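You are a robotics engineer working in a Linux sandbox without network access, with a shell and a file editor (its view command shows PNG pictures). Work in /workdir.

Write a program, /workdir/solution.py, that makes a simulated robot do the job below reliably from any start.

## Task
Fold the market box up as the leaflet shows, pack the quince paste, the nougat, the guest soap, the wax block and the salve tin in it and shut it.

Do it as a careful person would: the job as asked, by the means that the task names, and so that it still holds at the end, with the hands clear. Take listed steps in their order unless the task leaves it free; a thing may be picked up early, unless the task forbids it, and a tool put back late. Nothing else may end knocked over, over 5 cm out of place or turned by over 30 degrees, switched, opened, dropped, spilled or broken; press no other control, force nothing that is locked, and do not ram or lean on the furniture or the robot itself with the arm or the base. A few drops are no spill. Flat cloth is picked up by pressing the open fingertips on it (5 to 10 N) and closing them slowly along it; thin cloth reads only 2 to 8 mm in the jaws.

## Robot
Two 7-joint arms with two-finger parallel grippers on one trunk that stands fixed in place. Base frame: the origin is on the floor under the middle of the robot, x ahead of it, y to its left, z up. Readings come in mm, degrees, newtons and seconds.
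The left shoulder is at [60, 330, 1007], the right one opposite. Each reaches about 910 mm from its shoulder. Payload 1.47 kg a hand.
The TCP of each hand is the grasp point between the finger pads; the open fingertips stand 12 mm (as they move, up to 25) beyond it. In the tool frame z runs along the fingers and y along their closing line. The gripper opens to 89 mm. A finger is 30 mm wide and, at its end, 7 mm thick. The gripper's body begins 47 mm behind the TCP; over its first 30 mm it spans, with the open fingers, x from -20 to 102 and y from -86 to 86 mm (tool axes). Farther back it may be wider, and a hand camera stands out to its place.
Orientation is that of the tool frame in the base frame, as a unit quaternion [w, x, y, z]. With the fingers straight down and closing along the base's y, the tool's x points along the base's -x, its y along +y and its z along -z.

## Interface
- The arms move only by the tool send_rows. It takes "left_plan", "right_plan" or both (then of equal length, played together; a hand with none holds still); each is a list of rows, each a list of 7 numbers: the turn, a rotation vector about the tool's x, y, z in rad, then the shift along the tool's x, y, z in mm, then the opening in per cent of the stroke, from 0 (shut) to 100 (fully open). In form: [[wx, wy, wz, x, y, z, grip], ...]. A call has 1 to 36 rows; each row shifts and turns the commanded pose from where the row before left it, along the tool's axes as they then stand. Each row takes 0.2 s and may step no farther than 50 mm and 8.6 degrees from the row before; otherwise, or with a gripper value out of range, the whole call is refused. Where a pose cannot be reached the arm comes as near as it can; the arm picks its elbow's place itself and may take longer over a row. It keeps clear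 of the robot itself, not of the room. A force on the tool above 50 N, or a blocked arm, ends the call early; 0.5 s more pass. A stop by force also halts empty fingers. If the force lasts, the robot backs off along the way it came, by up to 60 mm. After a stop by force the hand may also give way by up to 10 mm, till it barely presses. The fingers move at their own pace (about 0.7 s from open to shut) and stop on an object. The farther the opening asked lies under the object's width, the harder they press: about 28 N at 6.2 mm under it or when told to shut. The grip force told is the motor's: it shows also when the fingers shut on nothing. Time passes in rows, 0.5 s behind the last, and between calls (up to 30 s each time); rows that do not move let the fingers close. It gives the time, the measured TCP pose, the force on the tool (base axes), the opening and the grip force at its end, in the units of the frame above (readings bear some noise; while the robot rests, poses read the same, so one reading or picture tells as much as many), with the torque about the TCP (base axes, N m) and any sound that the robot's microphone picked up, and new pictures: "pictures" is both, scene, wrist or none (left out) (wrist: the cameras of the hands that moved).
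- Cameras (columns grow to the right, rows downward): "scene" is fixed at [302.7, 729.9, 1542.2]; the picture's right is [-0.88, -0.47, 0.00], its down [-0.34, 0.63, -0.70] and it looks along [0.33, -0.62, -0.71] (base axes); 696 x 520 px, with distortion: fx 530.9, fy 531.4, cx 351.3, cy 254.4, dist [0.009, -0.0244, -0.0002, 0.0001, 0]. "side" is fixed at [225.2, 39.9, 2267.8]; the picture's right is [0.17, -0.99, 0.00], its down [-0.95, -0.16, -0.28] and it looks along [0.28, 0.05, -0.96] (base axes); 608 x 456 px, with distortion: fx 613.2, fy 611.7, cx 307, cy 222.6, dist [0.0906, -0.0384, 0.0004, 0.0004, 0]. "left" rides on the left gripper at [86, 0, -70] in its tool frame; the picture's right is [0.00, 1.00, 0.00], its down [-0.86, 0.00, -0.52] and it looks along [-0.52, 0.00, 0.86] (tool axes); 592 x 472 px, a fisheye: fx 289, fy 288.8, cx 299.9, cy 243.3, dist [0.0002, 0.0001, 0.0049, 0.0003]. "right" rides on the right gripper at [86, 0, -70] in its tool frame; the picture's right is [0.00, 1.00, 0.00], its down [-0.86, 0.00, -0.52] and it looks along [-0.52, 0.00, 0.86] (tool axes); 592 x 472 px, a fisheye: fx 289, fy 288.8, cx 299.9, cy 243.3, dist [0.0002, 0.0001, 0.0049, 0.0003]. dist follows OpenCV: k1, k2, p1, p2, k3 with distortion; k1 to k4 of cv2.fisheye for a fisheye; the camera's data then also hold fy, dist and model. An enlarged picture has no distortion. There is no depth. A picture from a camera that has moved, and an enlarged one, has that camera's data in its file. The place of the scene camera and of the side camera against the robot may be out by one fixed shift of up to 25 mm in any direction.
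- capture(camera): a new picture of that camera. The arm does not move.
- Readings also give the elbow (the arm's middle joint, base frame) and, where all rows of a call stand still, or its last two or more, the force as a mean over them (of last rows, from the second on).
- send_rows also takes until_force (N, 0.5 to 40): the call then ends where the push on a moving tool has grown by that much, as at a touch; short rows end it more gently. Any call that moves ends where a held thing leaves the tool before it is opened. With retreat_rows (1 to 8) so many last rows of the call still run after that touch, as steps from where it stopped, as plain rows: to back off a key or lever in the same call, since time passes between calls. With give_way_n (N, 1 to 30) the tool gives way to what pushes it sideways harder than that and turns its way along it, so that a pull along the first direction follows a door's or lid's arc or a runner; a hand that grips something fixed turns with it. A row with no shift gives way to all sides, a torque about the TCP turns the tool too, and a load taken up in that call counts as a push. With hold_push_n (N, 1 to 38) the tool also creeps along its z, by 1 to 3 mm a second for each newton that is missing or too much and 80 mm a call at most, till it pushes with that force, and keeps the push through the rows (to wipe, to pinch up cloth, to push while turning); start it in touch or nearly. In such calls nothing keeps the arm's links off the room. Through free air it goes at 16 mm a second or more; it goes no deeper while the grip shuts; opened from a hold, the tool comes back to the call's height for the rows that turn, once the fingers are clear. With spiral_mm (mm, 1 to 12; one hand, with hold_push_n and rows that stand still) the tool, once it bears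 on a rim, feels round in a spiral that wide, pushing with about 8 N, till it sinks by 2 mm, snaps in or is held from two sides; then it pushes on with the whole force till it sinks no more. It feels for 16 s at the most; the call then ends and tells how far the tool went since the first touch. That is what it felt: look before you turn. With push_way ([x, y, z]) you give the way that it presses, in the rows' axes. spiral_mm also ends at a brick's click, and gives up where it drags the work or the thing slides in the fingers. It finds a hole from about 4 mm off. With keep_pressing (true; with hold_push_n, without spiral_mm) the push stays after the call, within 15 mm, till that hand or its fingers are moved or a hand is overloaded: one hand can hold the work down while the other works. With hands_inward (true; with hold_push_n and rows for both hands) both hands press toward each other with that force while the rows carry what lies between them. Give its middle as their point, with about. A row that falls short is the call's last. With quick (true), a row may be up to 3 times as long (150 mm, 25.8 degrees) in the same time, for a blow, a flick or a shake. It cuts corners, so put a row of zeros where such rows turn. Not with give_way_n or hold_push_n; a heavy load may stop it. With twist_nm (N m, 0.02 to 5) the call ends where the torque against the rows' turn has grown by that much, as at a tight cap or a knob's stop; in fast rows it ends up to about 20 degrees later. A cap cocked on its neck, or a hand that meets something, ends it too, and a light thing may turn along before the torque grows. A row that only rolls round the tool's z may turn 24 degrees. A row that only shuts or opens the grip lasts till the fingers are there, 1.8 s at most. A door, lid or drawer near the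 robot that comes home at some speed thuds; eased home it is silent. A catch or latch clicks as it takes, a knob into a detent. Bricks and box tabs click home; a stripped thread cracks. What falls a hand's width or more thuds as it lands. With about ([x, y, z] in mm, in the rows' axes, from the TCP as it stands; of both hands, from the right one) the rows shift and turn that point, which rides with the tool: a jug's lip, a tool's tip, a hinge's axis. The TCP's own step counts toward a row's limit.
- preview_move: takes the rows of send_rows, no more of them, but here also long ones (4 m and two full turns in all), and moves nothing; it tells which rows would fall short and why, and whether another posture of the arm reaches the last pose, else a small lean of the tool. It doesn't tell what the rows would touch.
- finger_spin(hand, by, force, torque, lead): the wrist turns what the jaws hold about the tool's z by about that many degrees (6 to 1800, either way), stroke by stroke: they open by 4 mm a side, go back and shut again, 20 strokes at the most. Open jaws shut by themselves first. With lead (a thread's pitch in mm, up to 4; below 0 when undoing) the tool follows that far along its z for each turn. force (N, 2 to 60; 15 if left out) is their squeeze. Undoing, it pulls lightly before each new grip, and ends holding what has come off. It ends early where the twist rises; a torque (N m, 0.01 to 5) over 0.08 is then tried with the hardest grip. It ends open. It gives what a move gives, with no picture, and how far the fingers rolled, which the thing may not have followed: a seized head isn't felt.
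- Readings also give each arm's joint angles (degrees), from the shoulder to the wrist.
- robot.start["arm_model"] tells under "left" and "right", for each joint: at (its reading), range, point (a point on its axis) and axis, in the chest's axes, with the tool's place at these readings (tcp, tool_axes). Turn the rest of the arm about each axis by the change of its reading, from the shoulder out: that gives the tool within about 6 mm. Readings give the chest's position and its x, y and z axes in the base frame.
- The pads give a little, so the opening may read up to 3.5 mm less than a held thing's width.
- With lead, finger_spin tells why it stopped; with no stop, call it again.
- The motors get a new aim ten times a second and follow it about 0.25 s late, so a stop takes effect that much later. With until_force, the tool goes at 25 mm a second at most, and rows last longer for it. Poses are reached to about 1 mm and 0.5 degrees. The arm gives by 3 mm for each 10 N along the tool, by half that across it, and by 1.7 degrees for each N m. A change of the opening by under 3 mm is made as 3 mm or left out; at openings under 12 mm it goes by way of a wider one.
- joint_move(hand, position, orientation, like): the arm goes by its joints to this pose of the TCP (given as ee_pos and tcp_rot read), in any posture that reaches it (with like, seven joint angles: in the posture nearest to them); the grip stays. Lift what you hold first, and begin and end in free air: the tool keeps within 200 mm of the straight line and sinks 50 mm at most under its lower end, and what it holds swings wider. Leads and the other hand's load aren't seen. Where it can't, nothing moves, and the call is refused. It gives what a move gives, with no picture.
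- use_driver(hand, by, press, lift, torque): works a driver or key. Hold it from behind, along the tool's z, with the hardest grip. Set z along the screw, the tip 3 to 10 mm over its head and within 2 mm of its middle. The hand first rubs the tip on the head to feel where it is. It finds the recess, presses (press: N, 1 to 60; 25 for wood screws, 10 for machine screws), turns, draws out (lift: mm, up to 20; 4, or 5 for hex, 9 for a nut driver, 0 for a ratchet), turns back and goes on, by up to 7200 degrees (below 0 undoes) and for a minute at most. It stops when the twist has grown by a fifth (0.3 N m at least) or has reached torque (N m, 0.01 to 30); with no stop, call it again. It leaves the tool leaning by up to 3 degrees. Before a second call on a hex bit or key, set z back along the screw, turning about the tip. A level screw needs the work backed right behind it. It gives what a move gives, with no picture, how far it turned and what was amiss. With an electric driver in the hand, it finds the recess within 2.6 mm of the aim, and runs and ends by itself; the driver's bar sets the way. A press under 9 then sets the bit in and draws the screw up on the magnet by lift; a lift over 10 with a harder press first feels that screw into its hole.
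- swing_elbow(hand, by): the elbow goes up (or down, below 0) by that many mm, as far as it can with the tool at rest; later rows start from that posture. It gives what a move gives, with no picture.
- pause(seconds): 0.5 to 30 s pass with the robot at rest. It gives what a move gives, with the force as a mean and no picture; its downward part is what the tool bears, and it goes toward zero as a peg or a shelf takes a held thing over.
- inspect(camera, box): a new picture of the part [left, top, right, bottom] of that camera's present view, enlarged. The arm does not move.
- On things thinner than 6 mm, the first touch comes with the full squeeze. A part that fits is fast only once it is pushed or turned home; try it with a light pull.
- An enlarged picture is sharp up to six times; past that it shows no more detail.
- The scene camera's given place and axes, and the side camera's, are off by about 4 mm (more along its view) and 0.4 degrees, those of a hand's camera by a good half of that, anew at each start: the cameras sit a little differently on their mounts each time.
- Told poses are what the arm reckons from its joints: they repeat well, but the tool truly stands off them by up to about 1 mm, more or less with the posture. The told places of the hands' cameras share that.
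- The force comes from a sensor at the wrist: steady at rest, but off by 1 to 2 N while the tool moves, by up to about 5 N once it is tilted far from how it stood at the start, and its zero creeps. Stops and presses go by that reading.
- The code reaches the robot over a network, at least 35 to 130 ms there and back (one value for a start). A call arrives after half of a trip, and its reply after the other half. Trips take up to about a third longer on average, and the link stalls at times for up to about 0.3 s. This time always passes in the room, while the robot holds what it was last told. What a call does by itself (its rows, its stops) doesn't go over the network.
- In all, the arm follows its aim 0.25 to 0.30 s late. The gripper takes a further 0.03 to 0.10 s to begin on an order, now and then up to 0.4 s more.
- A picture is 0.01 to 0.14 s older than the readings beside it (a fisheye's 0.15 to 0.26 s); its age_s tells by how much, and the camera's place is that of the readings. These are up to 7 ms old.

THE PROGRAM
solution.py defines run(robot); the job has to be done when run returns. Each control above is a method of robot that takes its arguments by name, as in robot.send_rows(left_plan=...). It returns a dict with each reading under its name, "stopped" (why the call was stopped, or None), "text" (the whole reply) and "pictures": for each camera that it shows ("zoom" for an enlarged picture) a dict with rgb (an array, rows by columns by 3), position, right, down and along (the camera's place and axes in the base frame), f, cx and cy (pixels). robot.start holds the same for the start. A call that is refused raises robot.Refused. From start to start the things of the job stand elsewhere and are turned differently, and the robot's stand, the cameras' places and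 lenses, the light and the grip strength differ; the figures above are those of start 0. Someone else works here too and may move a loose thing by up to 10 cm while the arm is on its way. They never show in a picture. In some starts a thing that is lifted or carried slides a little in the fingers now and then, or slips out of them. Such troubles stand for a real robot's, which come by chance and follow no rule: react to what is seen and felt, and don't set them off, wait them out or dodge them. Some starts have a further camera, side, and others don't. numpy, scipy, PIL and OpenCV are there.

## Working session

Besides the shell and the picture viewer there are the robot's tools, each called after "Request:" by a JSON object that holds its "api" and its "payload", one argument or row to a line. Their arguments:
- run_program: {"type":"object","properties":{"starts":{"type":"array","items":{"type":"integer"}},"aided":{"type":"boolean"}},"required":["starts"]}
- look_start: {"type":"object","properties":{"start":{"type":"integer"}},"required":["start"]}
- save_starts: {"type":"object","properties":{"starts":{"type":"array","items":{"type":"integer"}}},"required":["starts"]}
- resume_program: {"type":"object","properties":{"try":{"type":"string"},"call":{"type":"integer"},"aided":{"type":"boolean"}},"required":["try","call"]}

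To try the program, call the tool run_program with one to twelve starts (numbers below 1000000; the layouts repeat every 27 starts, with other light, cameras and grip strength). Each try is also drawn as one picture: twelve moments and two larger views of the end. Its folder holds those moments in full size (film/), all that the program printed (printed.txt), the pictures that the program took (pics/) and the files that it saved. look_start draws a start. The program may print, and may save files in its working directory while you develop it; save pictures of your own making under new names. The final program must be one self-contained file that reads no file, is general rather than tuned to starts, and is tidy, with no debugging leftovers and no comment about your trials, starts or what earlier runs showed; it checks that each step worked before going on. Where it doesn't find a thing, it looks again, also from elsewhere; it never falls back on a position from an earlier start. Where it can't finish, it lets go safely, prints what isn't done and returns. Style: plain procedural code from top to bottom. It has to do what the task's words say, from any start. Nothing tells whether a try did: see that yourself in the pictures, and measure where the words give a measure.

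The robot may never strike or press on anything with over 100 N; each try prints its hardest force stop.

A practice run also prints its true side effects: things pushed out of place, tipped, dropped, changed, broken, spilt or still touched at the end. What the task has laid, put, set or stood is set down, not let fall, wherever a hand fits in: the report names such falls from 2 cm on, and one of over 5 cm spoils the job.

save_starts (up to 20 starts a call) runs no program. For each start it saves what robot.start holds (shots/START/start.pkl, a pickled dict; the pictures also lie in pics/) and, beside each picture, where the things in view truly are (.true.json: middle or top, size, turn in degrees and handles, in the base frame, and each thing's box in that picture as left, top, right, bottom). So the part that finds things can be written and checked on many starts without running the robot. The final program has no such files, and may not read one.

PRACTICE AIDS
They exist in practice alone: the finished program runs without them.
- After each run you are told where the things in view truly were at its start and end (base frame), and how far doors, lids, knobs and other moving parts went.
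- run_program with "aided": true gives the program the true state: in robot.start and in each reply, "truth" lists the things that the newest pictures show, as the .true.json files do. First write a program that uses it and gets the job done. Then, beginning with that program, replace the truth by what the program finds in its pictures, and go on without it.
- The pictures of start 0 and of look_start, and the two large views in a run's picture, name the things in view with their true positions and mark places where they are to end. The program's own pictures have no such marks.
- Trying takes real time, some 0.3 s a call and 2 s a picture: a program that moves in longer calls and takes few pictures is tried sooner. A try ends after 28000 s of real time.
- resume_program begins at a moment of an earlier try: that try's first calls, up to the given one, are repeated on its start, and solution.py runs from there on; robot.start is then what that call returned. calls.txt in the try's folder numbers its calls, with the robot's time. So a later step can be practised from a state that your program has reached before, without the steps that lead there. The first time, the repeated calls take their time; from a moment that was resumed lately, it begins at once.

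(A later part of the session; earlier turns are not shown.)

Request:
{"api": "run_program", "payload": {
  "starts": [248,254,255,256,257,258,259,261,262,264,265,266]
}}

```text
start 248: the program ran to its end; ended at 523 s after 308 calls; force stops 0; side effects: none; picture: runs/094_start248/film.png
truly, at the start (base frame, mm): market box middle [501.0, -54.0, 741.0], turned 16.0 degrees; quince paste middle [456.0, -297.0, 750.0], turned -62.0 degrees; market box inside top [501.0, -53.0, 742.0], turned 16.0 degrees; nougat middle [710.0, -278.0, 750.0], turned 127.0 degrees; guest soap middle [573.0, -356.0, 750.0], turned 30.0 degrees; wax block middle [656.0, 241.0, 750.0], turned -156.0 degrees; salve tin middle [584.0, 390.0, 750.0], turned -83.0 degrees; market box lid flap middle [426.0, 210.0, 741.0], turned to 0.0 degrees (shut 90.0, open 0.0); market box lid middle [450.0, 126.0, 741.0], turned to -0.0 degrees (shut 90.0, open 0.0); market box left lid wing middle [351.0, 102.0, 741.0], turned to 0.0 degrees (shut 90.0, open 0.0); market box right lid wing middle [547.0, 157.0, 741.0], turned to 0.0 degrees (shut 90.0, open 0.0); market box back wall middle [475.0, 38.0, 741.0], turned to -0.0 degrees (shut 90.0, open 0.0); market box left back ear middle [368.0, 7.0, 741.0], turned to 0.0 degrees (shut 90.0, open 0.0); market box right back ear middle [582.0, 68.0, 741.0], turned to 0.0 degrees (shut 90.0, open 0.0); market box left front ear middle [421.0, -178.0, 741.0], turned to -0.0 degrees (shut 90.0, open 0.0); market box inner wall middle [543.0, -200.0, 741.0], turned to -0.0 degrees (shut 90.0, open 0.0)
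truly, at the end (base frame, mm): market box middle [477.0, -17.0, 741.0], turned -1.0 degrees; quince paste middle [515.0, -44.0, 752.0], turned 179.0 degrees; market box inside top [477.0, -15.0, 742.0], turned -1.0 degrees; nougat middle [441.0, -42.0, 752.0], turned -1.0 degrees; guest soap middle [479.0, 13.0, 752.0], turned -92.0 degrees; wax block middle [426.0, 9.0, 752.0], turned -121.0 degrees; salve tin middle [528.0, 8.0, 752.0], turned -88.0 degrees; market box wall top middle [476.0, -85.0, 792.0], turned to 84.2 degrees (shut 90.0, open 0.0); market box front wall middle [476.0, -87.0, 767.0], turned to 89.5 degrees (shut 90.0, open 0.0); market box left front ear middle [419.0, -84.0, 766.0], turned to 89.6 degrees (shut 90.0, open 0.0); market box inner wall middle [476.0, -81.0, 767.0], turned to 94.9 degrees (shut 90.0, open 0.0); market box lid flap middle [476.0, -77.0, 770.0], turned to 87.5 degrees (shut 90.0, open 0.0); market box right front ear middle [533.0, -85.0, 767.0], turned to 89.6 degrees (shut 90.0, open 0.0); market box back wall middle [477.0, 55.0, 767.0], turned to 87.9 degrees (shut 90.0, open 0.0); market box left back ear middle [419.0, 51.0, 766.0], turned to 92.1 degrees (shut 90.0, open 0.0); market box right back ear middle [536.0, 51.0, 767.0], turned to 89.4 degrees (shut 90.0, open 0.0)
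truly, parts that move: market box lid flap turns from 90 (shut) to 0 (open) degrees: 0 at the start, 0 to 103.6 on the way, 87.5 at the end; market box lid turns from 90 (shut) to 0 (open) degrees: -0 at the start, -0.7 to 92.3 on the way, 92.3 at the end; market box left lid wing turns from 90 (shut) to 0 (open) degrees: 0 at the start, -0.2 to 172 on the way, 92.3 at the end; market box right lid wing turns from 90 (shut) to 0 (open) degrees: 0 at the start, 0 to 172 on the way, 92.1 at the end; market box back wall turns from 90 (shut) to 0 (open) degrees: -0 at the start, -1.7 to 90.5 on the way, 87.9 at the end; market box left back ear turns from 90 (shut) to 0 (open) degrees: 0 at the start, -7 to 171.4 on the way, 92.1 at the end; market box right back ear turns from 90 (shut) to 0 (open) degrees: 0 at the start, -4.3 to 169.1 on the way, 89.4 at the end; market box left front ear turns from 90 (shut) to 0 (open) degrees: -0 at the start, -14.5 to 169.6 on the way, 89.6 at the end
The box is folded, packed and shut.

start 254: the program ran to its end; ended at 530 s after 330 calls; force stops 0; side effects: none; picture: runs/094_start254/film.png
truly, at the start (base frame, mm): market box middle [490.0, -111.0, 741.0], turned 12.0 degrees; quince paste middle [719.0, -424.0, 750.0], turned -180.0 degrees; market box inside top [490.0, -109.0, 742.0], turned 12.0 degrees; nougat middle [677.0, -297.0, 750.0], turned 27.0 degrees; guest soap middle [630.0, -427.0, 750.0], turned -119.0 degrees; wax block middle [499.0, 371.0, 750.0], turned -34.0 degrees; salve tin middle [502.0, 265.0, 750.0], turned -16.0 degrees; market box inner wall middle [522.0, -259.0, 741.0], turned to -0.0 degrees (shut 90.0, open 0.0); market box wall top middle [516.0,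 -232.0, 741.0], turned to -0.0 degrees (shut 90.0, open 0.0); market box front wall middle [510.0, -205.0, 741.0], turned to -0.0 degrees (shut 90.0, open 0.0); market box left lid wing middle [351.0, 55.0, 741.0], turned to 0.0 degrees (shut 90.0, open 0.0); market box right front ear middle [619.0, -182.0, 741.0], turned to -0.0 degrees (shut 90.0, open 0.0); market box left front ear middle [401.0, -229.0, 741.0], turned to -0.0 degrees (shut 90.0, open 0.0); market box lid middle [451.0, 73.0, 741.0], turned to -0.0 degrees (shut 90.0, open 0.0); market box left back ear middle [361.0, -41.0, 741.0], turned to 0.0 degrees (shut 90.0, open 0.0); market box back wall middle [470.0, -17.0, 741.0], turned to -0.0 degrees (shut 90.0, open 0.0)
truly, at the end (base frame, mm): market box middle [474.0, -16.0, 741.0], turned 0.0 degrees; quince paste middle [512.0, -45.0, 752.0], turned 0.0 degrees; market box inside top [474.0, -14.0, 742.0], turned 0.0 degrees; nougat middle [437.0, -48.0, 752.0], turned -179.0 degrees; guest soap middle [475.0, 13.0, 752.0], turned 89.0 degrees; wax block middle [425.0, 10.0, 752.0], turned -61.0 degrees; salve tin middle [524.0, 7.0, 752.0], turned 1.0 degrees; market box wall top middle [474.0, -84.0, 792.0], turned to 84.6 degrees (shut 90.0, open 0.0); market box left front ear middle [417.0, -84.0, 766.0], turned to 89.6 degrees (shut 90.0, open 0.0); market box front wall middle [474.0, -87.0, 767.0], turned to 89.5 degrees (shut 90.0, open 0.0); market box inner wall middle [474.0, -81.0, 767.0], turned to 94.6 degrees (shut 90.0, open 0.0); market box lid flap middle [474.0, -77.0, 771.0], turned to 87.6 degrees (shut 90.0, open 0.0); market box right front ear middle [532.0, -84.0, 767.0], turned to 89.6 degrees (shut 90.0,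 open 0.0); market box back wall middle [474.0, 56.0, 767.0], turned to 87.8 degrees (shut 90.0, open 0.0); market box left back ear middle [416.0, 52.0, 766.0], turned to 90.1 degrees (shut 90.0, open 0.0); market box right back ear middle [533.0, 52.0, 767.0], turned to 89.4 degrees (shut 90.0, open 0.0)
truly, parts that move: market box inner wall turns from 90 (shut) to 0 (open) degrees: -0 at the start, -0 to 108.6 on the way, 94.6 at the end; market box wall top turns from 90 (shut) to 0 (open) degrees: -0 at the start, -0 to 100 on the way, 84.6 at the end; market box front wall turns from 90 (shut) to 0 (open) degrees: -0 at the start, -0.7 to 91 on the way, 89.5 at the end; market box left lid wing turns from 90 (shut) to 0 (open) degrees: 0 at the start, 0 to 172 on the way, 91.9 at the end; market box right front ear turns from 90 (shut) to 0 (open) degrees: -0 at the start, -7.6 to 167.6 on the way, 89.6 at the end; market box left front ear turns from 90 (shut) to 0 (open) degrees: -0 at the start, -20.2 to 171.7 on the way, 89.6 at the end; market box lid turns from 90 (shut) to 0 (open) degrees: -0 at the start, -1.3 to 92.2 on the way, 92.2 at the end; market box left back ear turns from 90 (shut) to 0 (open) degrees: 0 at the start, -5.7 to 168.4 on the way, 90.1 at the end
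The box is folded, packed and shut.

start 255: the program ran to its end; ended at 578 s after 340 calls; force stops 0; side effects: none; picture: runs/094_start255/film.png
truly, at the start (base frame, mm): market box middle [653.0, 74.0, 741.0], turned 31.0 degrees; quince paste middle [563.0, -210.0, 750.0], turned 101.0 degrees; market box inside top [652.0, 75.0, 742.0], turned 31.0 degrees; nougat middle [693.0, -190.0, 750.0], turned 17.0 degrees; guest soap middle [697.0, -341.0, 750.0], turned 135.0 degrees; wax block middle [899.0, 391.0, 750.0], turned 7.0 degrees; salve tin middle [586.0, 478.0, 750.0], turned 147.0 degrees; market box left lid wing middle [467.0, 185.0, 741.0], turned to 0.0 degrees (shut 90.0, open 0.0); market box lid middle [556.0, 234.0, 741.0], turned to -0.0 degrees (shut 90.0, open 0.0); market box left front ear middle [607.0, -67.0, 741.0], turned to -0.0 degrees (shut 90.0, open 0.0); market box lid flap middle [511.0, 309.0, 741.0], turned to 0.0 degrees (shut 90.0, open 0.0); market box left back ear middle [508.0, 98.0, 741.0], turned to 0.0 degrees (shut 90.0, open 0.0); market box back wall middle [603.0, 156.0, 741.0], turned to -0.0 degrees (shut 90.0, open 0.0); market box left side middle [557.0, 16.0, 741.0], turned to 0.0 degrees (shut 90.0, open 0.0); market box right lid wing middle [641.0, 289.0, 741.0], turned to 0.0 degrees (shut 90.0, open 0.0); market box right back ear middle [699.0, 213.0, 741.0], turned to 0.0 degrees (shut 90.0, open 0.0)
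truly, at the end (base frame, mm): market box middle [630.0, -18.0, 741.0], turned -1.0 degrees; quince paste middle [667.0, -47.0, 752.0], turned 0.0 degrees; market box inside top [630.0, -16.0, 742.0], turned -1.0 degrees; nougat middle [592.0, -48.0, 752.0], turned -178.0 degrees; guest soap middle [629.0, 11.0, 752.0], turned -91.0 degrees; wax block middle [580.0, 7.0, 752.0], turned -2.0 degrees; salve tin middle [680.0, 4.0, 752.0], turned 133.0 degrees; market box left front ear middle [572.0, -85.0, 766.0], turned to 89.6 degrees (shut 90.0, open 0.0); market box wall top middle [629.0, -86.0, 792.0], turned to 83.7 degrees (shut 90.0, open 0.0); market box front wall middle [629.0, -89.0, 767.0], turned to 89.5 degrees (shut 90.0, open 0.0); market box left back ear middle [572.0, 51.0, 766.0], turned to 89.5 degrees (shut 90.0, open 0.0); market box inner wall middle [629.0, -82.0, 768.0], turned to 95.5 degrees (shut 90.0, open 0.0); market box lid flap middle [629.0, -78.0, 772.0], turned to 87.7 degrees (shut 90.0, open 0.0); market box left side middle [543.0, -17.0, 767.0], turned to 89.9 degrees (shut 90.0, open 0.0); market box left lid wing middle [548.0, -14.0, 773.0], turned to 92.2 degrees (shut 90.0, open 0.0); market box back wall middle [631.0, 54.0, 767.0], turned to 87.5 degrees (shut 90.0, open 0.0)
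truly, parts that move: market box left lid wing turns from 90 (shut) to 0 (open) degrees: 0 at the start, -0.4 to 172 on the way, 92.2 at the end; market box lid turns from 90 (shut) to 0 (open) degrees: -0 at the start, -0.6 to 92 on the way, 92 at the end; market box left front ear turns from 90 (shut) to 0 (open) degrees: -0 at the start, -3.4 to 169.6 on the way, 89.6 at the end; market box lid flap turns from 90 (shut) to 0 (open) degrees: 0 at the start, 0 to 101.6 on the way, 87.7 at the end; market box left back ear turns from 90 (shut) to 0 (open) degrees: 0 at the start, -3 to 170.4 on the way, 89.5 at the end; market box back wall turns from 90 (shut) to 0 (open) degrees: -0 at the start, -1.7 to 90.5 on the way, 87.5 at the end; market box left side turns from 90 (shut) to 0 (open) degrees: 0 at the start, -12.1 to 137.6 on the way, 89.9 at the end; market box right lid wing turns from 90 (shut) to 0 (open) degrees: 0 at the start, 0 to 172 on the way, 91.7 at the end
The box is folded, packed and shut.

start 256: the program ran to its end; ended at 545 s after 300 calls; force stops 0; side effects: none; picture: runs/094_start256/film.png
truly, at the start (base frame, mm): market box middle [608.0, 203.0, 741.0], turned -160.0 degrees; quince paste middle [596.0, -115.0, 750.0], turned -62.0 degrees; market box inside top [609.0, 201.0, 742.0], turned -160.0 degrees; nougat middle [637.0, -267.0, 750.0], turned -175.0 degrees; guest soap middle [739.0, -149.0, 750.0], turned 56.0 degrees; wax block middle [731.0, 423.0, 750.0], turned -2.0 degrees; salve tin middle [575.0, 580.0, 750.0], turned 56.0 degrees; market box right lid wing middle [579.0, -11.0, 741.0], turned to 0.0 degrees (shut 90.0, open 0.0); market box right back ear middle [537.0, 75.0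, 741.0], turned to 0.0 degrees (shut 90.0, open 0.0); market box right side middle [503.0, 164.0, 741.0], turned to 0.0 degrees (shut 90.0, open 0.0); market box right front ear middle [470.0, 255.0, 741.0], turned to -0.0 degrees (shut 90.0, open 0.0); market box lid middle [673.0, 27.0, 741.0], turned to 0.0 degrees (shut 90.0, open 0.0); market box back wall middle [641.0, 113.0, 741.0], turned to -0.0 degrees (shut 90.0, open 0.0); market box lid flap middle [703.0, -55.0, 741.0], turned to 0.0 degrees (shut 90.0, open 0.0); market box inner wall middle [556.0, 345.0, 741.0], turned to -0.0 degrees (shut 90.0, open 0.0); market box wall top middle [565.0, 319.0, 741.0], turned to -0.0 degrees (shut 90.0, open 0.0)
truly, at the end (base frame, mm): market box middle [574.0, -14.0, 741.0], turned 0.0 degrees; quince paste middle [607.0, -43.0, 752.0], turned -177.0 degrees; market box inside top [574.0, -13.0, 742.0], turned 0.0 degrees; nougat middle [535.0, -46.0, 752.0], turned 3.0 degrees; guest soap middle [574.0, 14.0, 752.0], turned -90.0 degrees; wax block middle [524.0, 12.0, 752.0], turned -1.0 degrees; salve tin middle [625.0, 8.0, 752.0], turned 24.0 degrees; market box left front ear middle [517.0, -82.0, 766.0], turned to 89.6 degrees (shut 90.0, open 0.0); market box wall top middle [574.0, -82.0, 792.0], turned to 84.4 degrees (shut 90.0, open 0.0); market box front wall middle [574.0, -85.0, 767.0], turned to 89.5 degrees (shut 90.0, open 0.0); market box inner wall middle [574.0, -79.0, 767.0], turned to 94.8 degrees (shut 90.0, open 0.0); market box lid flap middle [574.0, -75.0, 771.0], turned to 87.6 degrees (shut 90.0, open 0.0); market box left back ear middle [515.0, 54.0, 766.0], turned to 89.5 degrees (shut 90.0, open 0.0); market box back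 wall middle [573.0, 57.0, 767.0], turned to 87.6 degrees (shut 90.0, open 0.0); market box right front ear middle [631.0, -82.0, 767.0], turned to 89.6 degrees (shut 90.0, open 0.0); market box left lid wing middle [492.0, -11.0, 773.0], turned to 92.8 degrees (shut 90.0, open 0.0)
truly, parts that move: market box right lid wing turns from 90 (shut) to 0 (open) degrees: 0 at the start, -0.1 to 172 on the way, 92.8 at the end; market box right back ear turns from 90 (shut) to 0 (open) degrees: 0 at the start, -4.7 to 171.7 on the way, 89.6 at the end; market box right side turns from 90 (shut) to 0 (open) degrees: 0 at the start, 0 to 138.6 on the way, 88.9 at the end; market box right front ear turns from 90 (shut) to 0 (open) degrees: -0 at the start, -4.8 to 170.6 on the way, 89.6 at the end; market box lid turns from 90 (shut) to 0 (open) degrees: 0 at the start, -0.6 to 92.2 on the way, 92.2 at the end; market box back wall turns from 90 (shut) to 0 (open) degrees: -0 at the start, -1.8 to 90.5 on the way, 87.6 at the end; market box lid flap turns from 90 (shut) to 0 (open) degrees: 0 at the start, 0 to 107.8 on the way, 87.6 at the end; market box inner wall turns from 90 (shut) to 0 (open) degrees: -0 at the start, -0 to 107.5 on the way, 94.8 at the end
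The box is folded, packed and shut.

start 257: the program ran to its end; ended at 516 s after 290 calls; force stops 0; side effects: none; picture: runs/094_start257/film.png
truly, at the start (base frame, mm): market box middle [589.0, 50.0, 741.0], turned -12.0 degrees; quince paste middle [669.0, -251.0, 750.0], turned -2.0 degrees; market box inside top [589.0, 51.0, 742.0], turned -12.0 degrees; nougat middle [545.0, -330.0, 750.0], turned -72.0 degrees; guest soap middle [769.0, -348.0, 750.0], turned -11.0 degrees; wax block middle [784.0, 370.0, 750.0], turned -107.0 degrees; salve tin middle [639.0, 387.0, 750.0], turned 86.0 degrees; market box inner wall middle [557.0, -99.0, 741.0], turned to -0.0 degrees (shut 90.0, open 0.0); market box left front ear middle [460.0, -22.0, 741.0], turned to -0.0 degrees (shut 90.0, open 0.0); market box wall top middle [563.0, -71.0, 741.0], turned to -0.0 degrees (shut 90.0, open 0.0); market box front wall middle [569.0, -44.0, 741.0], turned to -0.0 degrees (shut 90.0, open 0.0); market box left side middle [479.0, 73.0, 741.0], turned to -0.0 degrees (shut 90.0, open 0.0); market box right front ear middle [678.0, -68.0, 741.0], turned to -0.0 degrees (shut 90.0, open 0.0)
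truly, at the end (base frame, mm): market box middle [577.0, -18.0, 741.0], turned -1.0 degrees; quince paste middle [614.0, -45.0, 752.0], turned 179.0 degrees; market box inside top [577.0, -16.0, 742.0], turned -1.0 degrees; guest soap middle [578.0, 12.0, 752.0], turned 89.0 degrees; wax block middle [528.0, 8.0, 752.0], turned -121.0 degrees; salve tin middle [628.0, 5.0, 752.0], turned 73.0 degrees; market box left front ear middle [519.0, -85.0, 766.0], turned to 89.6 degrees (shut 90.0, open 0.0); market box wall top middle [576.0, -86.0, 792.0], turned to 84.2 degrees (shut 90.0, open 0.0); market box front wall middle [576.0, -88.0, 767.0], turned to 89.5 degrees (shut 90.0, open 0.0); market box inner wall middle [576.0, -82.0, 767.0], turned to 94.9 degrees (shut 90.0, open 0.0); market box lid flap middle [576.0, -78.0, 768.0], turned to 86.3 degrees (shut 90.0, open 0.0); market box left back ear middle [519.0, 51.0, 766.0], turned to 89.5 degrees (shut 90.0, open 0.0); market box back wall middle [578.0, 54.0, 767.0], turned to 87.6 degrees (shut 90.0, open 0.0); market box right front ear middle [633.0, -86.0, 767.0], turned to 89.6 degrees (shut 90.0, open 0.0); market box left side middle [491.0, -16.0, 767.0], turned to 90.2 degrees (shut 90.0, open 0.0); market box left lid wing middle [496.0, -13.0, 771.0], turned to 92.6 degrees (shut 90.0, open 0.0)
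truly, parts that move: market box inner wall turns from 90 (shut) to 0 (open) degrees: -0 at the start, -0.1 to 108.3 on the way, 94.9 at the end; market box left front ear turns from 90 (shut) to 0 (open) degrees: -0 at the start, -5.5 to 169.4 on the way, 89.6 at the end; market box wall top turns from 90 (shut) to 0 (open) degrees: -0 at the start, -0.2 to 99.5 on the way, 84.2 at the end; market box front wall turns from 90 (shut) to 0 (open) degrees: -0 at the start, -0.8 to 91 on the way, 89.5 at the end; market box left side turns from 90 (shut) to 0 (open) degrees: -0 at the start, -0 to 139.2 on the way, 90.2 at the end; market box right front ear turns from 90 (shut) to 0 (open) degrees: -0 at the start, -4.9 to 169.6 on the way, 89.6 at the end; market box lid flap turns from 90 (shut) to 0 (open) degrees: 0 at the start, 0 to 103.7 on the way, 86.3 at the end; market box left lid wing turns from 90 (shut) to 0 (open) degrees: 0 at the start, -0.1 to 172 on the way, 92.6 at the end
The box is folded, packed and shut.

start 258: the program ran to its end; ended at 559 s after 325 calls; force stops 0; side effects: none; picture: runs/094_start258/film.png
truly, at the start (base frame, mm): market box middle [636.0, 13.0, 741.0], turned -9.0 degrees; quince paste middle [613.0, -247.0, 750.0], turned -86.0 degrees; market box inside top [636.0, 15.0, 742.0], turned -9.0 degrees; nougat middle [833.0, -278.0, 750.0], turned -165.0 degrees; guest soap middle [782.0, -146.0, 750.0], turned -180.0 degrees; wax block middle [539.0, 431.0, 750.0], turned -140.0 degrees; salve tin middle [747.0, 363.0, 750.0], turned 43.0 degrees; market box left lid wing middle [566.0, 218.0, 741.0], turned to 0.0 degrees (shut 90.0, open 0.0); market box left back ear middle [541.0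, 125.0, 741.0], turned to 0.0 degrees (shut 90.0, open 0.0); market box lid middle [666.0, 198.0, 741.0], turned to 0.0 degrees (shut 90.0, open 0.0); market box left side middle [526.0, 31.0, 741.0], turned to -0.0 degrees (shut 90.0, open 0.0); market box back wall middle [651.0, 108.0, 741.0], turned to -0.0 degrees (shut 90.0, open 0.0); market box lid flap middle [680.0, 285.0, 741.0], turned to 0.0 degrees (shut 90.0, open 0.0); market box left front ear middle [511.0, -65.0, 741.0], turned to -0.0 degrees (shut 90.0, open 0.0); market box inner wall middle [612.0, -137.0, 741.0], turned to -0.0 degrees (shut 90.0, open 0.0); market box wall top middle [616.0, -109.0, 741.0], turned to -0.0 degrees (shut 90.0, open 0.0)
truly, at the end (base frame, mm): market box middle [572.0, -15.0, 741.0], turned 0.0 degrees; quince paste middle [608.0, -43.0, 752.0], turned 0.0 degrees; market box inside top [572.0, -14.0, 742.0], turned 0.0 degrees; nougat middle [534.0, -43.0, 752.0], turned 0.0 degrees; guest soap middle [571.0, 15.0, 752.0], turned 90.0 degrees; wax block middle [523.0, 8.0, 752.0], turned 179.0 degrees; salve tin middle [623.0, 6.0, 752.0], turned 29.0 degrees; market box left front ear middle [515.0, -83.0, 766.0], turned to 89.6 degrees (shut 90.0, open 0.0); market box wall top middle [572.0, -83.0, 792.0], turned to 84.7 degrees (shut 90.0, open 0.0); market box front wall middle [572.0, -86.0, 767.0], turned to 89.5 degrees (shut 90.0, open 0.0); market box inner wall middle [572.0, -80.0, 767.0], turned to 94.5 degrees (shut 90.0, open 0.0); market box lid flap middle [572.0, -76.0, 769.0], turned to 86.7 degrees (shut 90.0, open 0.0); market box left back ear middle [513.0, 52.0, 766.0], turned to 89.5 degrees (shut 90.0, open 0.0); market box back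 wall middle [571.0, 56.0, 767.0], turned to 87.6 degrees (shut 90.0, open 0.0); market box right front ear middle [629.0, -83.0, 767.0], turned to 89.6 degrees (shut 90.0, open 0.0); market box left side middle [485.0, -16.0, 767.0], turned to 89.8 degrees (shut 90.0, open 0.0)
truly, parts that move: market box left lid wing turns from 90 (shut) to 0 (open) degrees: 0 at the start, -0.1 to 172 on the way, 92.3 at the end; market box left back ear turns from 90 (shut) to 0 (open) degrees: 0 at the start, -4.2 to 170 on the way, 89.5 at the end; market box lid turns from 90 (shut) to 0 (open) degrees: 0 at the start, -0.6 to 93.1 on the way, 93.1 at the end; market box left side turns from 90 (shut) to 0 (open) degrees: -0 at the start, -0 to 138.3 on the way, 89.8 at the end; market box back wall turns from 90 (shut) to 0 (open) degrees: -0 at the start, -1.8 to 90.5 on the way, 87.6 at the end; market box lid flap turns from 90 (shut) to 0 (open) degrees: 0 at the start, 0 to 103.9 on the way, 86.7 at the end; market box left front ear turns from 90 (shut) to 0 (open) degrees: -0 at the start, -4.2 to 170.1 on the way, 89.6 at the end; market box inner wall turns from 90 (shut) to 0 (open) degrees: -0 at the start, -0.3 to 107 on the way, 94.5 at the end
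The box is folded, packed and shut.

start 259: the program ran to its end; ended at 529 s after 310 calls; force stops 0; side effects: none; picture: runs/094_start259/film.png
truly, at the start (base frame, mm): market box middle [594.0, -73.0, 741.0], turned -24.0 degrees; quince paste middle [839.0, -330.0, 750.0], turned -139.0 degrees; market box inside top [594.0, -71.0, 742.0], turned -24.0 degrees; nougat middle [530.0, -299.0, 750.0], turned -125.0 degrees; guest soap middle [677.0, -277.0, 750.0], turned 114.0 degrees; wax block middle [535.0, 409.0, 750.0], turned -63.0 degrees; salve tin middle [719.0, 276.0, 750.0], turned 70.0 degrees; market box inner wall middle [532.0, -211.0, 741.0], turned to -0.0 degrees (shut 90.0, open 0.0); market box wall top middle [543.0, -186.0, 741.0], turned to -0.0 degrees (shut 90.0, open 0.0); market box front wall middle [555.0, -160.0, 741.0], turned to -0.0 degrees (shut 90.0, open 0.0); market box right front ear middle [656.0, -206.0, 741.0], turned to -0.0 degrees (shut 90.0, open 0.0); market box left front ear middle [453.0, -116.0, 741.0], turned to -0.0 degrees (shut 90.0, open 0.0); market box left back ear middle [531.0, 60.0, 741.0], turned to 0.0 degrees (shut 90.0, open 0.0); market box left lid wing middle [579.0, 143.0, 741.0], turned to 0.0 degrees (shut 90.0, open 0.0); market box right side middle [696.0, -118.0, 741.0], turned to -0.0 degrees (shut 90.0, open 0.0); market box left side middle [492.0, -27.0, 741.0], turned to -0.0 degrees (shut 90.0, open 0.0)
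truly, at the end (base frame, mm): market box middle [579.0, -16.0, 741.0], turned -1.0 degrees; quince paste middle [615.0, -46.0, 752.0], turned -1.0 degrees; market box inside top [579.0, -14.0, 742.0], turned -1.0 degrees; nougat middle [543.0, -44.0, 752.0], turned -1.0 degrees; guest soap middle [580.0, 14.0, 752.0], turned -91.0 degrees; wax block middle [528.0, 8.0, 752.0], turned -61.0 degrees; salve tin middle [630.0, 5.0, 752.0], turned 66.0 degrees; market box left front ear middle [521.0, -83.0, 766.0], turned to 89.6 degrees (shut 90.0, open 0.0); market box wall top middle [578.0, -84.0, 792.0], turned to 84.2 degrees (shut 90.0, open 0.0); market box front wall middle [578.0, -87.0, 767.0], turned to 89.5 degrees (shut 90.0, open 0.0); market box inner wall middle [578.0, -81.0, 767.0], turned to 95.0 degrees (shut 90.0, open 0.0); market box lid flap middle [578.0, -77.0, 770.0], turned to 86.9 degrees (shut 90.0, open 0.0); market box left back ear middle [521.0, 53.0, 766.0], turned to 89.5 degrees (shut 90.0, open 0.0); market box back wall middle [580.0, 56.0, 767.0], turned to 87.6 degrees (shut 90.0, open 0.0); market box right front ear middle [635.0, -84.0, 767.0], turned to 89.6 degrees (shut 90.0, open 0.0); market box left side middle [493.0, -15.0, 767.0], turned to 90.0 degrees (shut 90.0, open 0.0)
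truly, parts that move: market box inner wall turns from 90 (shut) to 0 (open) degrees: -0 at the start, -0.1 to 107.9 on the way, 95 at the end; market box wall top turns from 90 (shut) to 0 (open) degrees: -0 at the start, -0.2 to 100 on the way, 84.2 at the end; market box front wall turns from 90 (shut) to 0 (open) degrees: -0 at the start, -0.7 to 90.8 on the way, 89.5 at the end; market box right front ear turns from 90 (shut) to 0 (open) degrees: -0 at the start, -3.9 to 167.7 on the way, 89.6 at the end; market box left front ear turns from 90 (shut) to 0 (open) degrees: -0 at the start, -3.7 to 168.1 on the way, 89.6 at the end; market box left back ear turns from 90 (shut) to 0 (open) degrees: 0 at the start, -3.6 to 169.7 on the way, 89.5 at the end; market box left lid wing turns from 90 (shut) to 0 (open) degrees: 0 at the start, -0.2 to 172 on the way, 92.3 at the end; market box right side turns from 90 (shut) to 0 (open) degrees: -0 at the start, -0 to 138.1 on the way, 88.9 at the end
The box is folded, packed and shut.

start 261: the program ran to its end; ended at 503 s after 299 calls; force stops 0; side effects: none; picture: runs/094_start261/film.png
truly, at the start (base frame, mm): market box middle [638.0, -48.0, 741.0], turned 23.0 degrees; quince paste middle [481.0, -328.0, 750.0], turned 54.0 degrees; market box inside top [637.0, -46.0, 742.0], turned 23.0 degrees; nougat middle [750.0, -278.0, 750.0], turned 94.0 degrees; guest soap middle [584.0, -288.0, 750.0], turned 169.0 degrees; wax block middle [494.0, 294.0, 750.0], turned -84.0 degrees; salve tin middle [769.0, 340.0, 750.0], turned -170.0 degrees; market box left front ear middle [573.0, -181.0, 741.0], turned to -0.0 degrees (shut 90.0, open 0.0); market box left lid wing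 middle [469.0, 88.0, 741.0], turned to 0.0 degrees (shut 90.0, open 0.0); market box lid flap middle [529.0, 205.0, 741.0], turned to 0.0 degrees (shut 90.0, open 0.0); market box left side middle [535.0, -92.0, 741.0], turned to -0.0 degrees (shut 90.0, open 0.0); market box lid middle [564.0, 125.0, 741.0], turned to 0.0 degrees (shut 90.0, open 0.0); market box left back ear middle [498.0, -4.0, 741.0], turned to 0.0 degrees (shut 90.0, open 0.0); market box back wall middle [600.0, 40.0, 741.0], turned to -0.0 degrees (shut 90.0, open 0.0); market box wall top middle [687.0, -162.0, 741.0], turned to -0.0 degrees (shut 90.0, open 0.0); market box front wall middle [675.0, -136.0, 741.0], turned to -0.0 degrees (shut 90.0, open 0.0)
truly, at the end (base frame, mm): market box middle [528.0, -17.0, 741.0], turned -1.0 degrees; quince paste middle [566.0, -46.0, 752.0], turned 179.0 degrees; market box inside top [528.0, -16.0, 742.0], turned -1.0 degrees; nougat middle [492.0, -48.0, 752.0], turned 179.0 degrees; guest soap middle [529.0, 12.0, 752.0], turned -92.0 degrees; wax block middle [477.0, 9.0, 752.0], turned -61.0 degrees; salve tin middle [578.0, 6.0, 752.0], turned -172.0 degrees; market box wall top middle [527.0, -85.0, 792.0], turned to 84.5 degrees (shut 90.0, open 0.0); market box left front ear middle [470.0, -84.0, 766.0], turned to 89.6 degrees (shut 90.0, open 0.0); market box front wall middle [527.0, -88.0, 767.0], turned to 89.5 degrees (shut 90.0, open 0.0); market box inner wall middle [527.0, -82.0, 767.0], turned to 94.7 degrees (shut 90.0, open 0.0); market box lid flap middle [527.0, -78.0, 770.0], turned to 87.0 degrees (shut 90.0, open 0.0); market box left back ear middle [471.0, 51.0, 766.0], turned to 89.5 degrees (shut 90.0, open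 0.0); market box right front ear middle [585.0, -86.0, 767.0], turned to 89.6 degrees (shut 90.0, open 0.0); market box back wall middle [530.0, 54.0, 767.0], turned to 87.6 degrees (shut 90.0, open 0.0); market box left lid wing middle [447.0, -13.0, 772.0], turned to 91.8 degrees (shut 90.0, open 0.0)
truly, parts that move: market box left front ear turns from 90 (shut) to 0 (open) degrees: -0 at the start, -5.3 to 169.3 on the way, 89.6 at the end; market box left lid wing turns from 90 (shut) to 0 (open) degrees: 0 at the start, -0.1 to 172 on the way, 91.8 at the end; market box lid flap turns from 90 (shut) to 0 (open) degrees: 0 at the start, 0 to 107.3 on the way, 87 at the end; market box left side turns from 90 (shut) to 0 (open) degrees: -0 at the start, -0.1 to 138.8 on the way, 90 at the end; market box lid turns from 90 (shut) to 0 (open) degrees: 0 at the start, -0.8 to 92.8 on the way, 92.8 at the end; market box left back ear turns from 90 (shut) to 0 (open) degrees: 0 at the start, -5.3 to 168.9 on the way, 89.5 at the end; market box back wall turns from 90 (shut) to 0 (open) degrees: -0 at the start, -1.7 to 90.5 on the way, 87.6 at the end; market box wall top turns from 90 (shut) to 0 (open) degrees: -0 at the start, -0.1 to 99.6 on the way, 84.5 at the end
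The box is folded, packed and shut.

start 262: the program ran to its end; ended at 527 s after 313 calls; force stops 0; side effects: none; picture: runs/094_start262/film.png
truly, at the start (base frame, mm): market box middle [621.0, -9.0, 741.0], turned 26.0 degrees; quince paste middle [510.0, -193.0, 750.0], turned -177.0 degrees; market box inside top [620.0, -8.0, 742.0], turned 26.0 degrees; nougat middle [686.0, -346.0, 750.0], turned 116.0 degrees; guest soap middle [569.0, -293.0, 750.0], turned -152.0 degrees; wax block middle [625.0, 350.0, 750.0], turned 13.0 degrees; salve tin middle [791.0, 230.0, 750.0], turned 83.0 degrees; market box lid middle [537.0, 159.0, 741.0], turned to -0.0 degrees (shut 90.0, open 0.0); market box lid flap middle [499.0, 237.0, 741.0], turned to 0.0 degrees (shut 90.0, open 0.0); market box left lid wing middle [445.0, 117.0, 741.0], turned to 0.0 degrees (shut 90.0, open 0.0); market box right lid wing middle [627.0, 207.0, 741.0], turned to 0.0 degrees (shut 90.0, open 0.0); market box back wall middle [578.0, 77.0, 741.0], turned to -0.0 degrees (shut 90.0, open 0.0); market box left back ear middle [479.0, 27.0, 741.0], turned to 0.0 degrees (shut 90.0, open 0.0); market box right back ear middle [678.0, 126.0, 741.0], turned to 0.0 degrees (shut 90.0, open 0.0); market box left side middle [521.0, -59.0, 741.0], turned to -0.0 degrees (shut 90.0, open 0.0); market box right side middle [721.0, 40.0, 741.0], turned to -0.0 degrees (shut 90.0, open 0.0)
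truly, at the end (base frame, mm): market box middle [572.0, -15.0, 741.0], turned 0.0 degrees; quince paste middle [607.0, -45.0, 752.0], turned 0.0 degrees; market box inside top [572.0, -14.0, 742.0], turned 0.0 degrees; nougat middle [533.0, -44.0, 752.0], turned 0.0 degrees; guest soap middle [571.0, 14.0, 752.0], turned 91.0 degrees; salve tin middle [623.0, 7.0, 752.0], turned 89.0 degrees; market box left front ear middle [515.0, -84.0, 766.0], turned to 89.6 degrees (shut 90.0, open 0.0); market box wall top middle [572.0, -83.0, 792.0], turned to 84.5 degrees (shut 90.0, open 0.0); market box front wall middle [572.0, -86.0, 767.0], turned to 89.5 degrees (shut 90.0, open 0.0); market box inner wall middle [572.0, -80.0, 767.0], turned to 94.7 degrees (shut 90.0, open 0.0); market box lid flap middle [572.0, -76.0, 769.0], turned to 86.6 degrees (shut 90.0, open 0.0); market box left back ear middle [513.0, 52.0, 766.0], turned to 89.5 degrees (shut 90.0, open 0.0); market box back wall middle [571.0, 56.0, 767.0], turned to 87.6 degrees (shut 90.0, open 0.0); market box right front ear middle [629.0, -83.0, 767.0], turned to 89.6 degrees (shut 90.0, open 0.0); market box left side middle [485.0, -16.0, 767.0], turned to 90.1 degrees (shut 90.0, open 0.0); market box left lid wing middle [490.0, -13.0, 771.0], turned to 92.6 degrees (shut 90.0, open 0.0)
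truly, parts that move: market box lid turns from 90 (shut) to 0 (open) degrees: -0 at the start, -0.7 to 93.2 on the way, 93.2 at the end; market box lid flap turns from 90 (shut) to 0 (open) degrees: 0 at the start, 0 to 105.4 on the way, 86.6 at the end; market box left lid wing turns from 90 (shut) to 0 (open) degrees: 0 at the start, -0.1 to 172 on the way, 92.6 at the end; market box right lid wing turns from 90 (shut) to 0 (open) degrees: 0 at the start, -0.8 to 172 on the way, 92.6 at the end; market box back wall turns from 90 (shut) to 0 (open) degrees: -0 at the start, -1.8 to 90.5 on the way, 87.6 at the end; market box left back ear turns from 90 (shut) to 0 (open) degrees: 0 at the start, -5.8 to 169.4 on the way, 89.5 at the end; market box right back ear turns from 90 (shut) to 0 (open) degrees: 0 at the start, -3.7 to 170.2 on the way, 89.7 at the end; market box left side turns from 90 (shut) to 0 (open) degrees: -0 at the start, -0.2 to 139.3 on the way, 90.1 at the end
The box is folded, packed and shut.

start 264: the program ran to its end; ended at 559 s after 319 calls; force stops 0; side effects: none; picture: runs/094_start264/film.png
truly, at the start (base frame, mm): market box middle [627.0, -2.0, 741.0], turned 7.0 degrees; quince paste middle [481.0, -327.0, 750.0], turned -11.0 degrees; market box inside top [627.0, 0.0, 742.0], turned 7.0 degrees; nougat middle [467.0, -208.0, 750.0], turned -80.0 degrees; guest soap middle [733.0, -286.0, 750.0], turned 112.0 degrees; wax block middle [436.0, 228.0, 750.0], turned 88.0 degrees; salve tin middle [486.0, 382.0, 750.0], turned -36.0 degrees; market box inner wall middle [646.0, -152.0, 741.0], turned to -0.0 degrees (shut 90.0, open 0.0); market box left lid wing middle [503.0, 175.0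, 741.0], turned to 0.0 degrees (shut 90.0, open 0.0); market box left front ear middle [529.0, -111.0, 741.0], turned to -0.0 degrees (shut 90.0, open 0.0); market box wall top middle [642.0, -125.0, 741.0], turned to -0.0 degrees (shut 90.0, open 0.0); market box left back ear middle [505.0, 79.0, 741.0], turned to 0.0 degrees (shut 90.0, open 0.0); market box front wall middle [639.0, -97.0, 741.0], turned to -0.0 degrees (shut 90.0, open 0.0); market box lid middle [605.0, 184.0, 741.0], turned to 0.0 degrees (shut 90.0, open 0.0); market box lid flap middle [594.0, 271.0, 741.0], turned to 0.0 degrees (shut 90.0, open 0.0); market box back wall middle [616.0, 94.0, 741.0], turned to -0.0 degrees (shut 90.0, open 0.0)
truly, at the end (base frame, mm): market box middle [529.0, -17.0, 741.0], turned -1.0 degrees; quince paste middle [566.0, -45.0, 752.0], turned 179.0 degrees; market box inside top [529.0, -15.0, 742.0], turned -1.0 degrees; nougat middle [494.0, -47.0, 752.0], turned 3.0 degrees; guest soap middle [530.0, 13.0, 752.0], turned -91.0 degrees; wax block middle [477.0, 10.0, 752.0], turned 118.0 degrees; salve tin middle [578.0, 3.0, 752.0], turned -39.0 degrees; market box wall top middle [528.0, -85.0, 792.0], turned to 84.7 degrees (shut 90.0, open 0.0); market box left front ear middle [471.0, -84.0, 766.0], turned to 89.6 degrees (shut 90.0, open 0.0); market box front wall middle [528.0, -88.0, 767.0], turned to 89.5 degrees (shut 90.0, open 0.0); market box inner wall middle [528.0, -82.0, 767.0], turned to 94.4 degrees (shut 90.0, open 0.0); market box lid flap middle [528.0, -78.0, 769.0], turned to 88.6 degrees (shut 90.0, open 0.0); market box left back ear middle [472.0, 52.0, 766.0], turned to 90.0 degrees (shut 90.0, open 0.0); market box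 right front ear middle [585.0, -86.0, 767.0], turned to 89.6 degrees (shut 90.0, open 0.0); market box back wall middle [531.0, 54.0, 767.0], turned to 89.2 degrees (shut 90.0, open 0.0); market box left lid wing middle [448.0, -13.0, 772.0], turned to 93.0 degrees (shut 90.0, open 0.0)
truly, parts that move: market box inner wall turns from 90 (shut) to 0 (open) degrees: -0 at the start, -0 to 107.4 on the way, 94.4 at the end; market box left lid wing turns from 90 (shut) to 0 (open) degrees: 0 at the start, -0.1 to 172 on the way, 93 at the end; market box left front ear turns from 90 (shut) to 0 (open) degrees: -0 at the start, -3.7 to 169.2 on the way, 89.6 at the end; market box wall top turns from 90 (shut) to 0 (open) degrees: -0 at the start, -0 to 99.9 on the way, 84.7 at the end; market box left back ear turns from 90 (shut) to 0 (open) degrees: 0 at the start, -3.7 to 172 on the way, 90 at the end; market box front wall turns from 90 (shut) to 0 (open) degrees: -0 at the start, -0.7 to 91.1 on the way, 89.5 at the end; market box lid turns from 90 (shut) to 0 (open) degrees: 0 at the start, -0.6 to 91.4 on the way, 91.4 at the end; market box lid flap turns from 90 (shut) to 0 (open) degrees: 0 at the start, 0 to 106.3 on the way, 88.6 at the end
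The box is folded, packed and shut.

start 265: the program ran to its end; ended at 497 s after 284 calls; force stops 0; side effects: none; picture: runs/094_start265/film.png
truly, at the start (base frame, mm): market box middle [579.0, -10.0, 741.0], turned -36.0 degrees; quince paste middle [622.0, -434.0, 750.0], turned 136.0 degrees; market box inside top [580.0, -9.0, 742.0], turned -36.0 degrees; nougat middle [560.0, -324.0, 750.0], turned 0.0 degrees; guest soap middle [656.0, -347.0, 750.0], turned 98.0 degrees; wax block middle [504.0, 235.0, 750.0], turned 160.0 degrees; salve tin middle [640.0, 364.0, 750.0], turned -109.0 degrees; market box inner wall middle [490.0, -133.0, 741.0], turned to 0.0 degrees (shut 90.0, open 0.0); market box right front ear middle [612.0, -154.0, 741.0], turned to -0.0 degrees (shut 90.0, open 0.0); market box wall top middle [506.0, -110.0, 741.0], turned to 0.0 degrees (shut 90.0, open 0.0); market box left side middle [489.0, 56.0, 741.0], turned to -0.0 degrees (shut 90.0, open 0.0); market box left back ear middle [545.0, 133.0, 741.0], turned to 0.0 degrees (shut 90.0, open 0.0); market box front wall middle [523.0, -88.0, 741.0], turned to 0.0 degrees (shut 90.0, open 0.0); market box left front ear middle [432.0, -23.0, 741.0], turned to 0.0 degrees (shut 90.0, open 0.0); market box left lid wing middle [609.0, 204.0, 741.0], turned to 0.0 degrees (shut 90.0, open 0.0); market box back wall middle [635.0, 68.0, 741.0], turned to -0.0 degrees (shut 90.0, open 0.0)
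truly, at the end (base frame, mm): market box middle [529.0, -17.0, 741.0], turned 0.0 degrees; quince paste middle [564.0, -45.0, 752.0], turned -1.0 degrees; market box inside top [529.0, -15.0, 742.0], turned 0.0 degrees; nougat middle [491.0, -49.0, 752.0], turned -177.0 degrees; guest soap middle [529.0, 13.0, 752.0], turned -90.0 degrees; wax block middle [479.0, 8.0, 752.0], turned 179.0 degrees; salve tin middle [579.0, 5.0, 752.0], turned -114.0 degrees; market box wall top middle [528.0, -85.0, 792.0], turned to 84.5 degrees (shut 90.0, open 0.0); market box left front ear middle [471.0, -84.0, 766.0], turned to 89.6 degrees (shut 90.0, open 0.0); market box front wall middle [528.0, -87.0, 767.0], turned to 89.5 degrees (shut 90.0, open 0.0); market box inner wall middle [528.0, -81.0, 767.0], turned to 94.7 degrees (shut 90.0, open 0.0); market box lid flap middle [528.0, -77.0, 770.0], turned to 87.2 degrees (shut 90.0, open 0.0); market box left back ear middle [470.0, 52.0, 766.0], turned to 89.5 degrees (shut 90.0, open 0.0); market box right front ear middle [586.0, -85.0, 767.0], turned to 89.6 degrees (shut 90.0, open 0.0); market box back wall middle [529.0, 55.0, 767.0], turned to 87.6 degrees (shut 90.0, open 0.0); market box left lid wing middle [447.0, -13.0, 772.0], turned to 92.5 degrees (shut 90.0, open 0.0)
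truly, parts that move: market box inner wall turns from 90 (shut) to 0 (open) degrees: 0 at the start, 0 to 107.5 on the way, 94.7 at the end; market box right front ear turns from 90 (shut) to 0 (open) degrees: -0 at the start, -5.6 to 167.6 on the way, 89.6 at the end; market box wall top turns from 90 (shut) to 0 (open) degrees: 0 at the start, 0 to 100.1 on the way, 84.5 at the end; market box left side turns from 90 (shut) to 0 (open) degrees: -0 at the start, -0 to 138.2 on the way, 90.2 at the end; market box left back ear turns from 90 (shut) to 0 (open) degrees: 0 at the start, -4.1 to 168.4 on the way, 89.5 at the end; market box front wall turns from 90 (shut) to 0 (open) degrees: 0 at the start, -0.8 to 90.9 on the way, 89.5 at the end; market box left front ear turns from 90 (shut) to 0 (open) degrees: 0 at the start, -4.1 to 168.4 on the way, 89.6 at the end; market box left lid wing turns from 90 (shut) to 0 (open) degrees: 0 at the start, 0 to 172 on the way, 92.5 at the end
The box is folded, packed and shut.

start 266: the program ran to its end; ended at 625 s after 386 calls; force stops 0; side effects: none; picture: runs/094_start266/film.png
truly, at the start (base frame, mm): market box middle [618.0, 95.0, 741.0], turned 23.0 degrees; quince paste middle [576.0, -149.0, 750.0], turned -27.0 degrees; market box inside top [618.0, 96.0, 742.0], turned 23.0 degrees; nougat middle [509.0, -261.0, 750.0], turned 107.0 degrees; guest soap middle [778.0, -129.0, 750.0], turned -74.0 degrees; wax block middle [619.0, 484.0, 750.0], turned 98.0 degrees; salve tin middle [779.0, 349.0, 750.0], turned 79.0 degrees; market box left lid wing middle [451.0, 231.0, 741.0], turned to 0.0 degrees (shut 90.0, open 0.0); market box lid middle [546.0, 267.0, 741.0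], turned to -0.0 degrees (shut 90.0, open 0.0); market box lid flap middle [512.0, 348.0, 741.0], turned to 0.0 degrees (shut 90.0, open 0.0); market box left back ear middle [479.0, 139.0, 741.0], turned to 0.0 degrees (shut 90.0, open 0.0); market box back wall middle [581.0, 183.0, 741.0], turned to -0.0 degrees (shut 90.0, open 0.0); market box right lid wing middle [638.0, 310.0, 741.0], turned to 0.0 degrees (shut 90.0, open 0.0); market box left side middle [516.0, 51.0, 741.0], turned to -0.0 degrees (shut 90.0, open 0.0); market box right back ear middle [684.0, 226.0, 741.0], turned to 0.0 degrees (shut 90.0, open 0.0); market box left front ear middle [553.0, -38.0, 741.0], turned to -0.0 degrees (shut 90.0, open 0.0)
truly, at the end (base frame, mm): market box middle [579.0, -14.0, 741.0], turned -1.0 degrees; quince paste middle [615.0, -46.0, 752.0], turned 175.0 degrees; market box inside top [579.0, -12.0, 742.0], turned -1.0 degrees; nougat middle [543.0, -43.0, 752.0], turned 3.0 degrees; guest soap middle [582.0, 17.0, 752.0], turned -92.0 degrees; wax block middle [526.0, 15.0, 752.0], turned 58.0 degrees; salve tin middle [632.0, 11.0, 752.0], turned 73.0 degrees; market box left front ear middle [521.0, -81.0, 766.0], turned to 89.6 degrees (shut 90.0, open 0.0); market box wall top middle [578.0, -82.0, 792.0], turned to 84.6 degrees (shut 90.0, open 0.0); market box front wall middle [578.0, -84.0, 767.0], turned to 89.5 degrees (shut 90.0, open 0.0); market box inner wall middle [578.0, -78.0, 767.0], turned to 94.6 degrees (shut 90.0, open 0.0); market box left back ear middle [521.0, 55.0, 766.0], turned to 90.1 degrees (shut 90.0, open 0.0); market box lid flap middle [578.0, -74.0, 769.0], turned to 86.8 degrees (shut 90.0, open 0.0); market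 box back wall middle [580.0, 58.0, 767.0], turned to 87.7 degrees (shut 90.0, open 0.0); market box right front ear middle [635.0, -82.0, 767.0], turned to 89.6 degrees (shut 90.0, open 0.0); market box left side middle [493.0, -12.0, 767.0], turned to 90.1 degrees (shut 90.0, open 0.0)
truly, parts that move: market box left lid wing turns from 90 (shut) to 0 (open) degrees: 0 at the start, -0.3 to 172 on the way, 92.5 at the end; market box lid turns from 90 (shut) to 0 (open) degrees: -0 at the start, -0.9 to 92.9 on the way, 92.9 at the end; market box lid flap turns from 90 (shut) to 0 (open) degrees: 0 at the start, 0 to 104.5 on the way, 86.8 at the end; market box left back ear turns from 90 (shut) to 0 (open) degrees: 0 at the start, -3.7 to 171.8 on the way, 90.1 at the end; market box back wall turns from 90 (shut) to 0 (open) degrees: -0 at the start, -2.1 to 90.5 on the way, 87.7 at the end; market box right lid wing turns from 90 (shut) to 0 (open) degrees: 0 at the start, 0 to 172 on the way, 92.7 at the end; market box left side turns from 90 (shut) to 0 (open) degrees: -0 at the start, -18.9 to 137.9 on the way, 90.1 at the end; market box right back ear turns from 90 (shut) to 0 (open) degrees: 0 at the start, -16 to 170.6 on the way, 90 at the end
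The box is folded, packed and shut.
```

```bash
cd /workdir; cmp solution.py bak/solution_v9.py && echo "solution is the tried file"; python3 - <<'E'
import glob, cv2, numpy as np
tiles = []
for d in sorted(glob.glob('runs/094_*')):
    R = sorted(glob.glob(d + '/pics/*_right.png')); Lf = sorted(glob.glob(d + '/pics/*_left.png'))
    a = cv2.imread(R[-3])[50:380, 40:370]; b = cv2.imread(Lf[-1])[50:380, 90:420]
    t = cv2.resize(np.hstack([a, b]), (600, 300)); cv2.putText(t, d[-3:], (5, 20), 0, .7, (0, 255, 255), 2); tiles.append(t)
cv2.imwrite('view/ends.png', np.vstack([np.hstack(tiles[i:i + 3]) for i in range(0, 12, 3)]))
E
cat runs/094_*/printed.txt | sort | uniq -c; grep -n "open(\|truth\|pickle\|TODO\|start [0-9]" solution.py
```

```text
solution is the tried file
     12 The box is folded, packed and shut.
```

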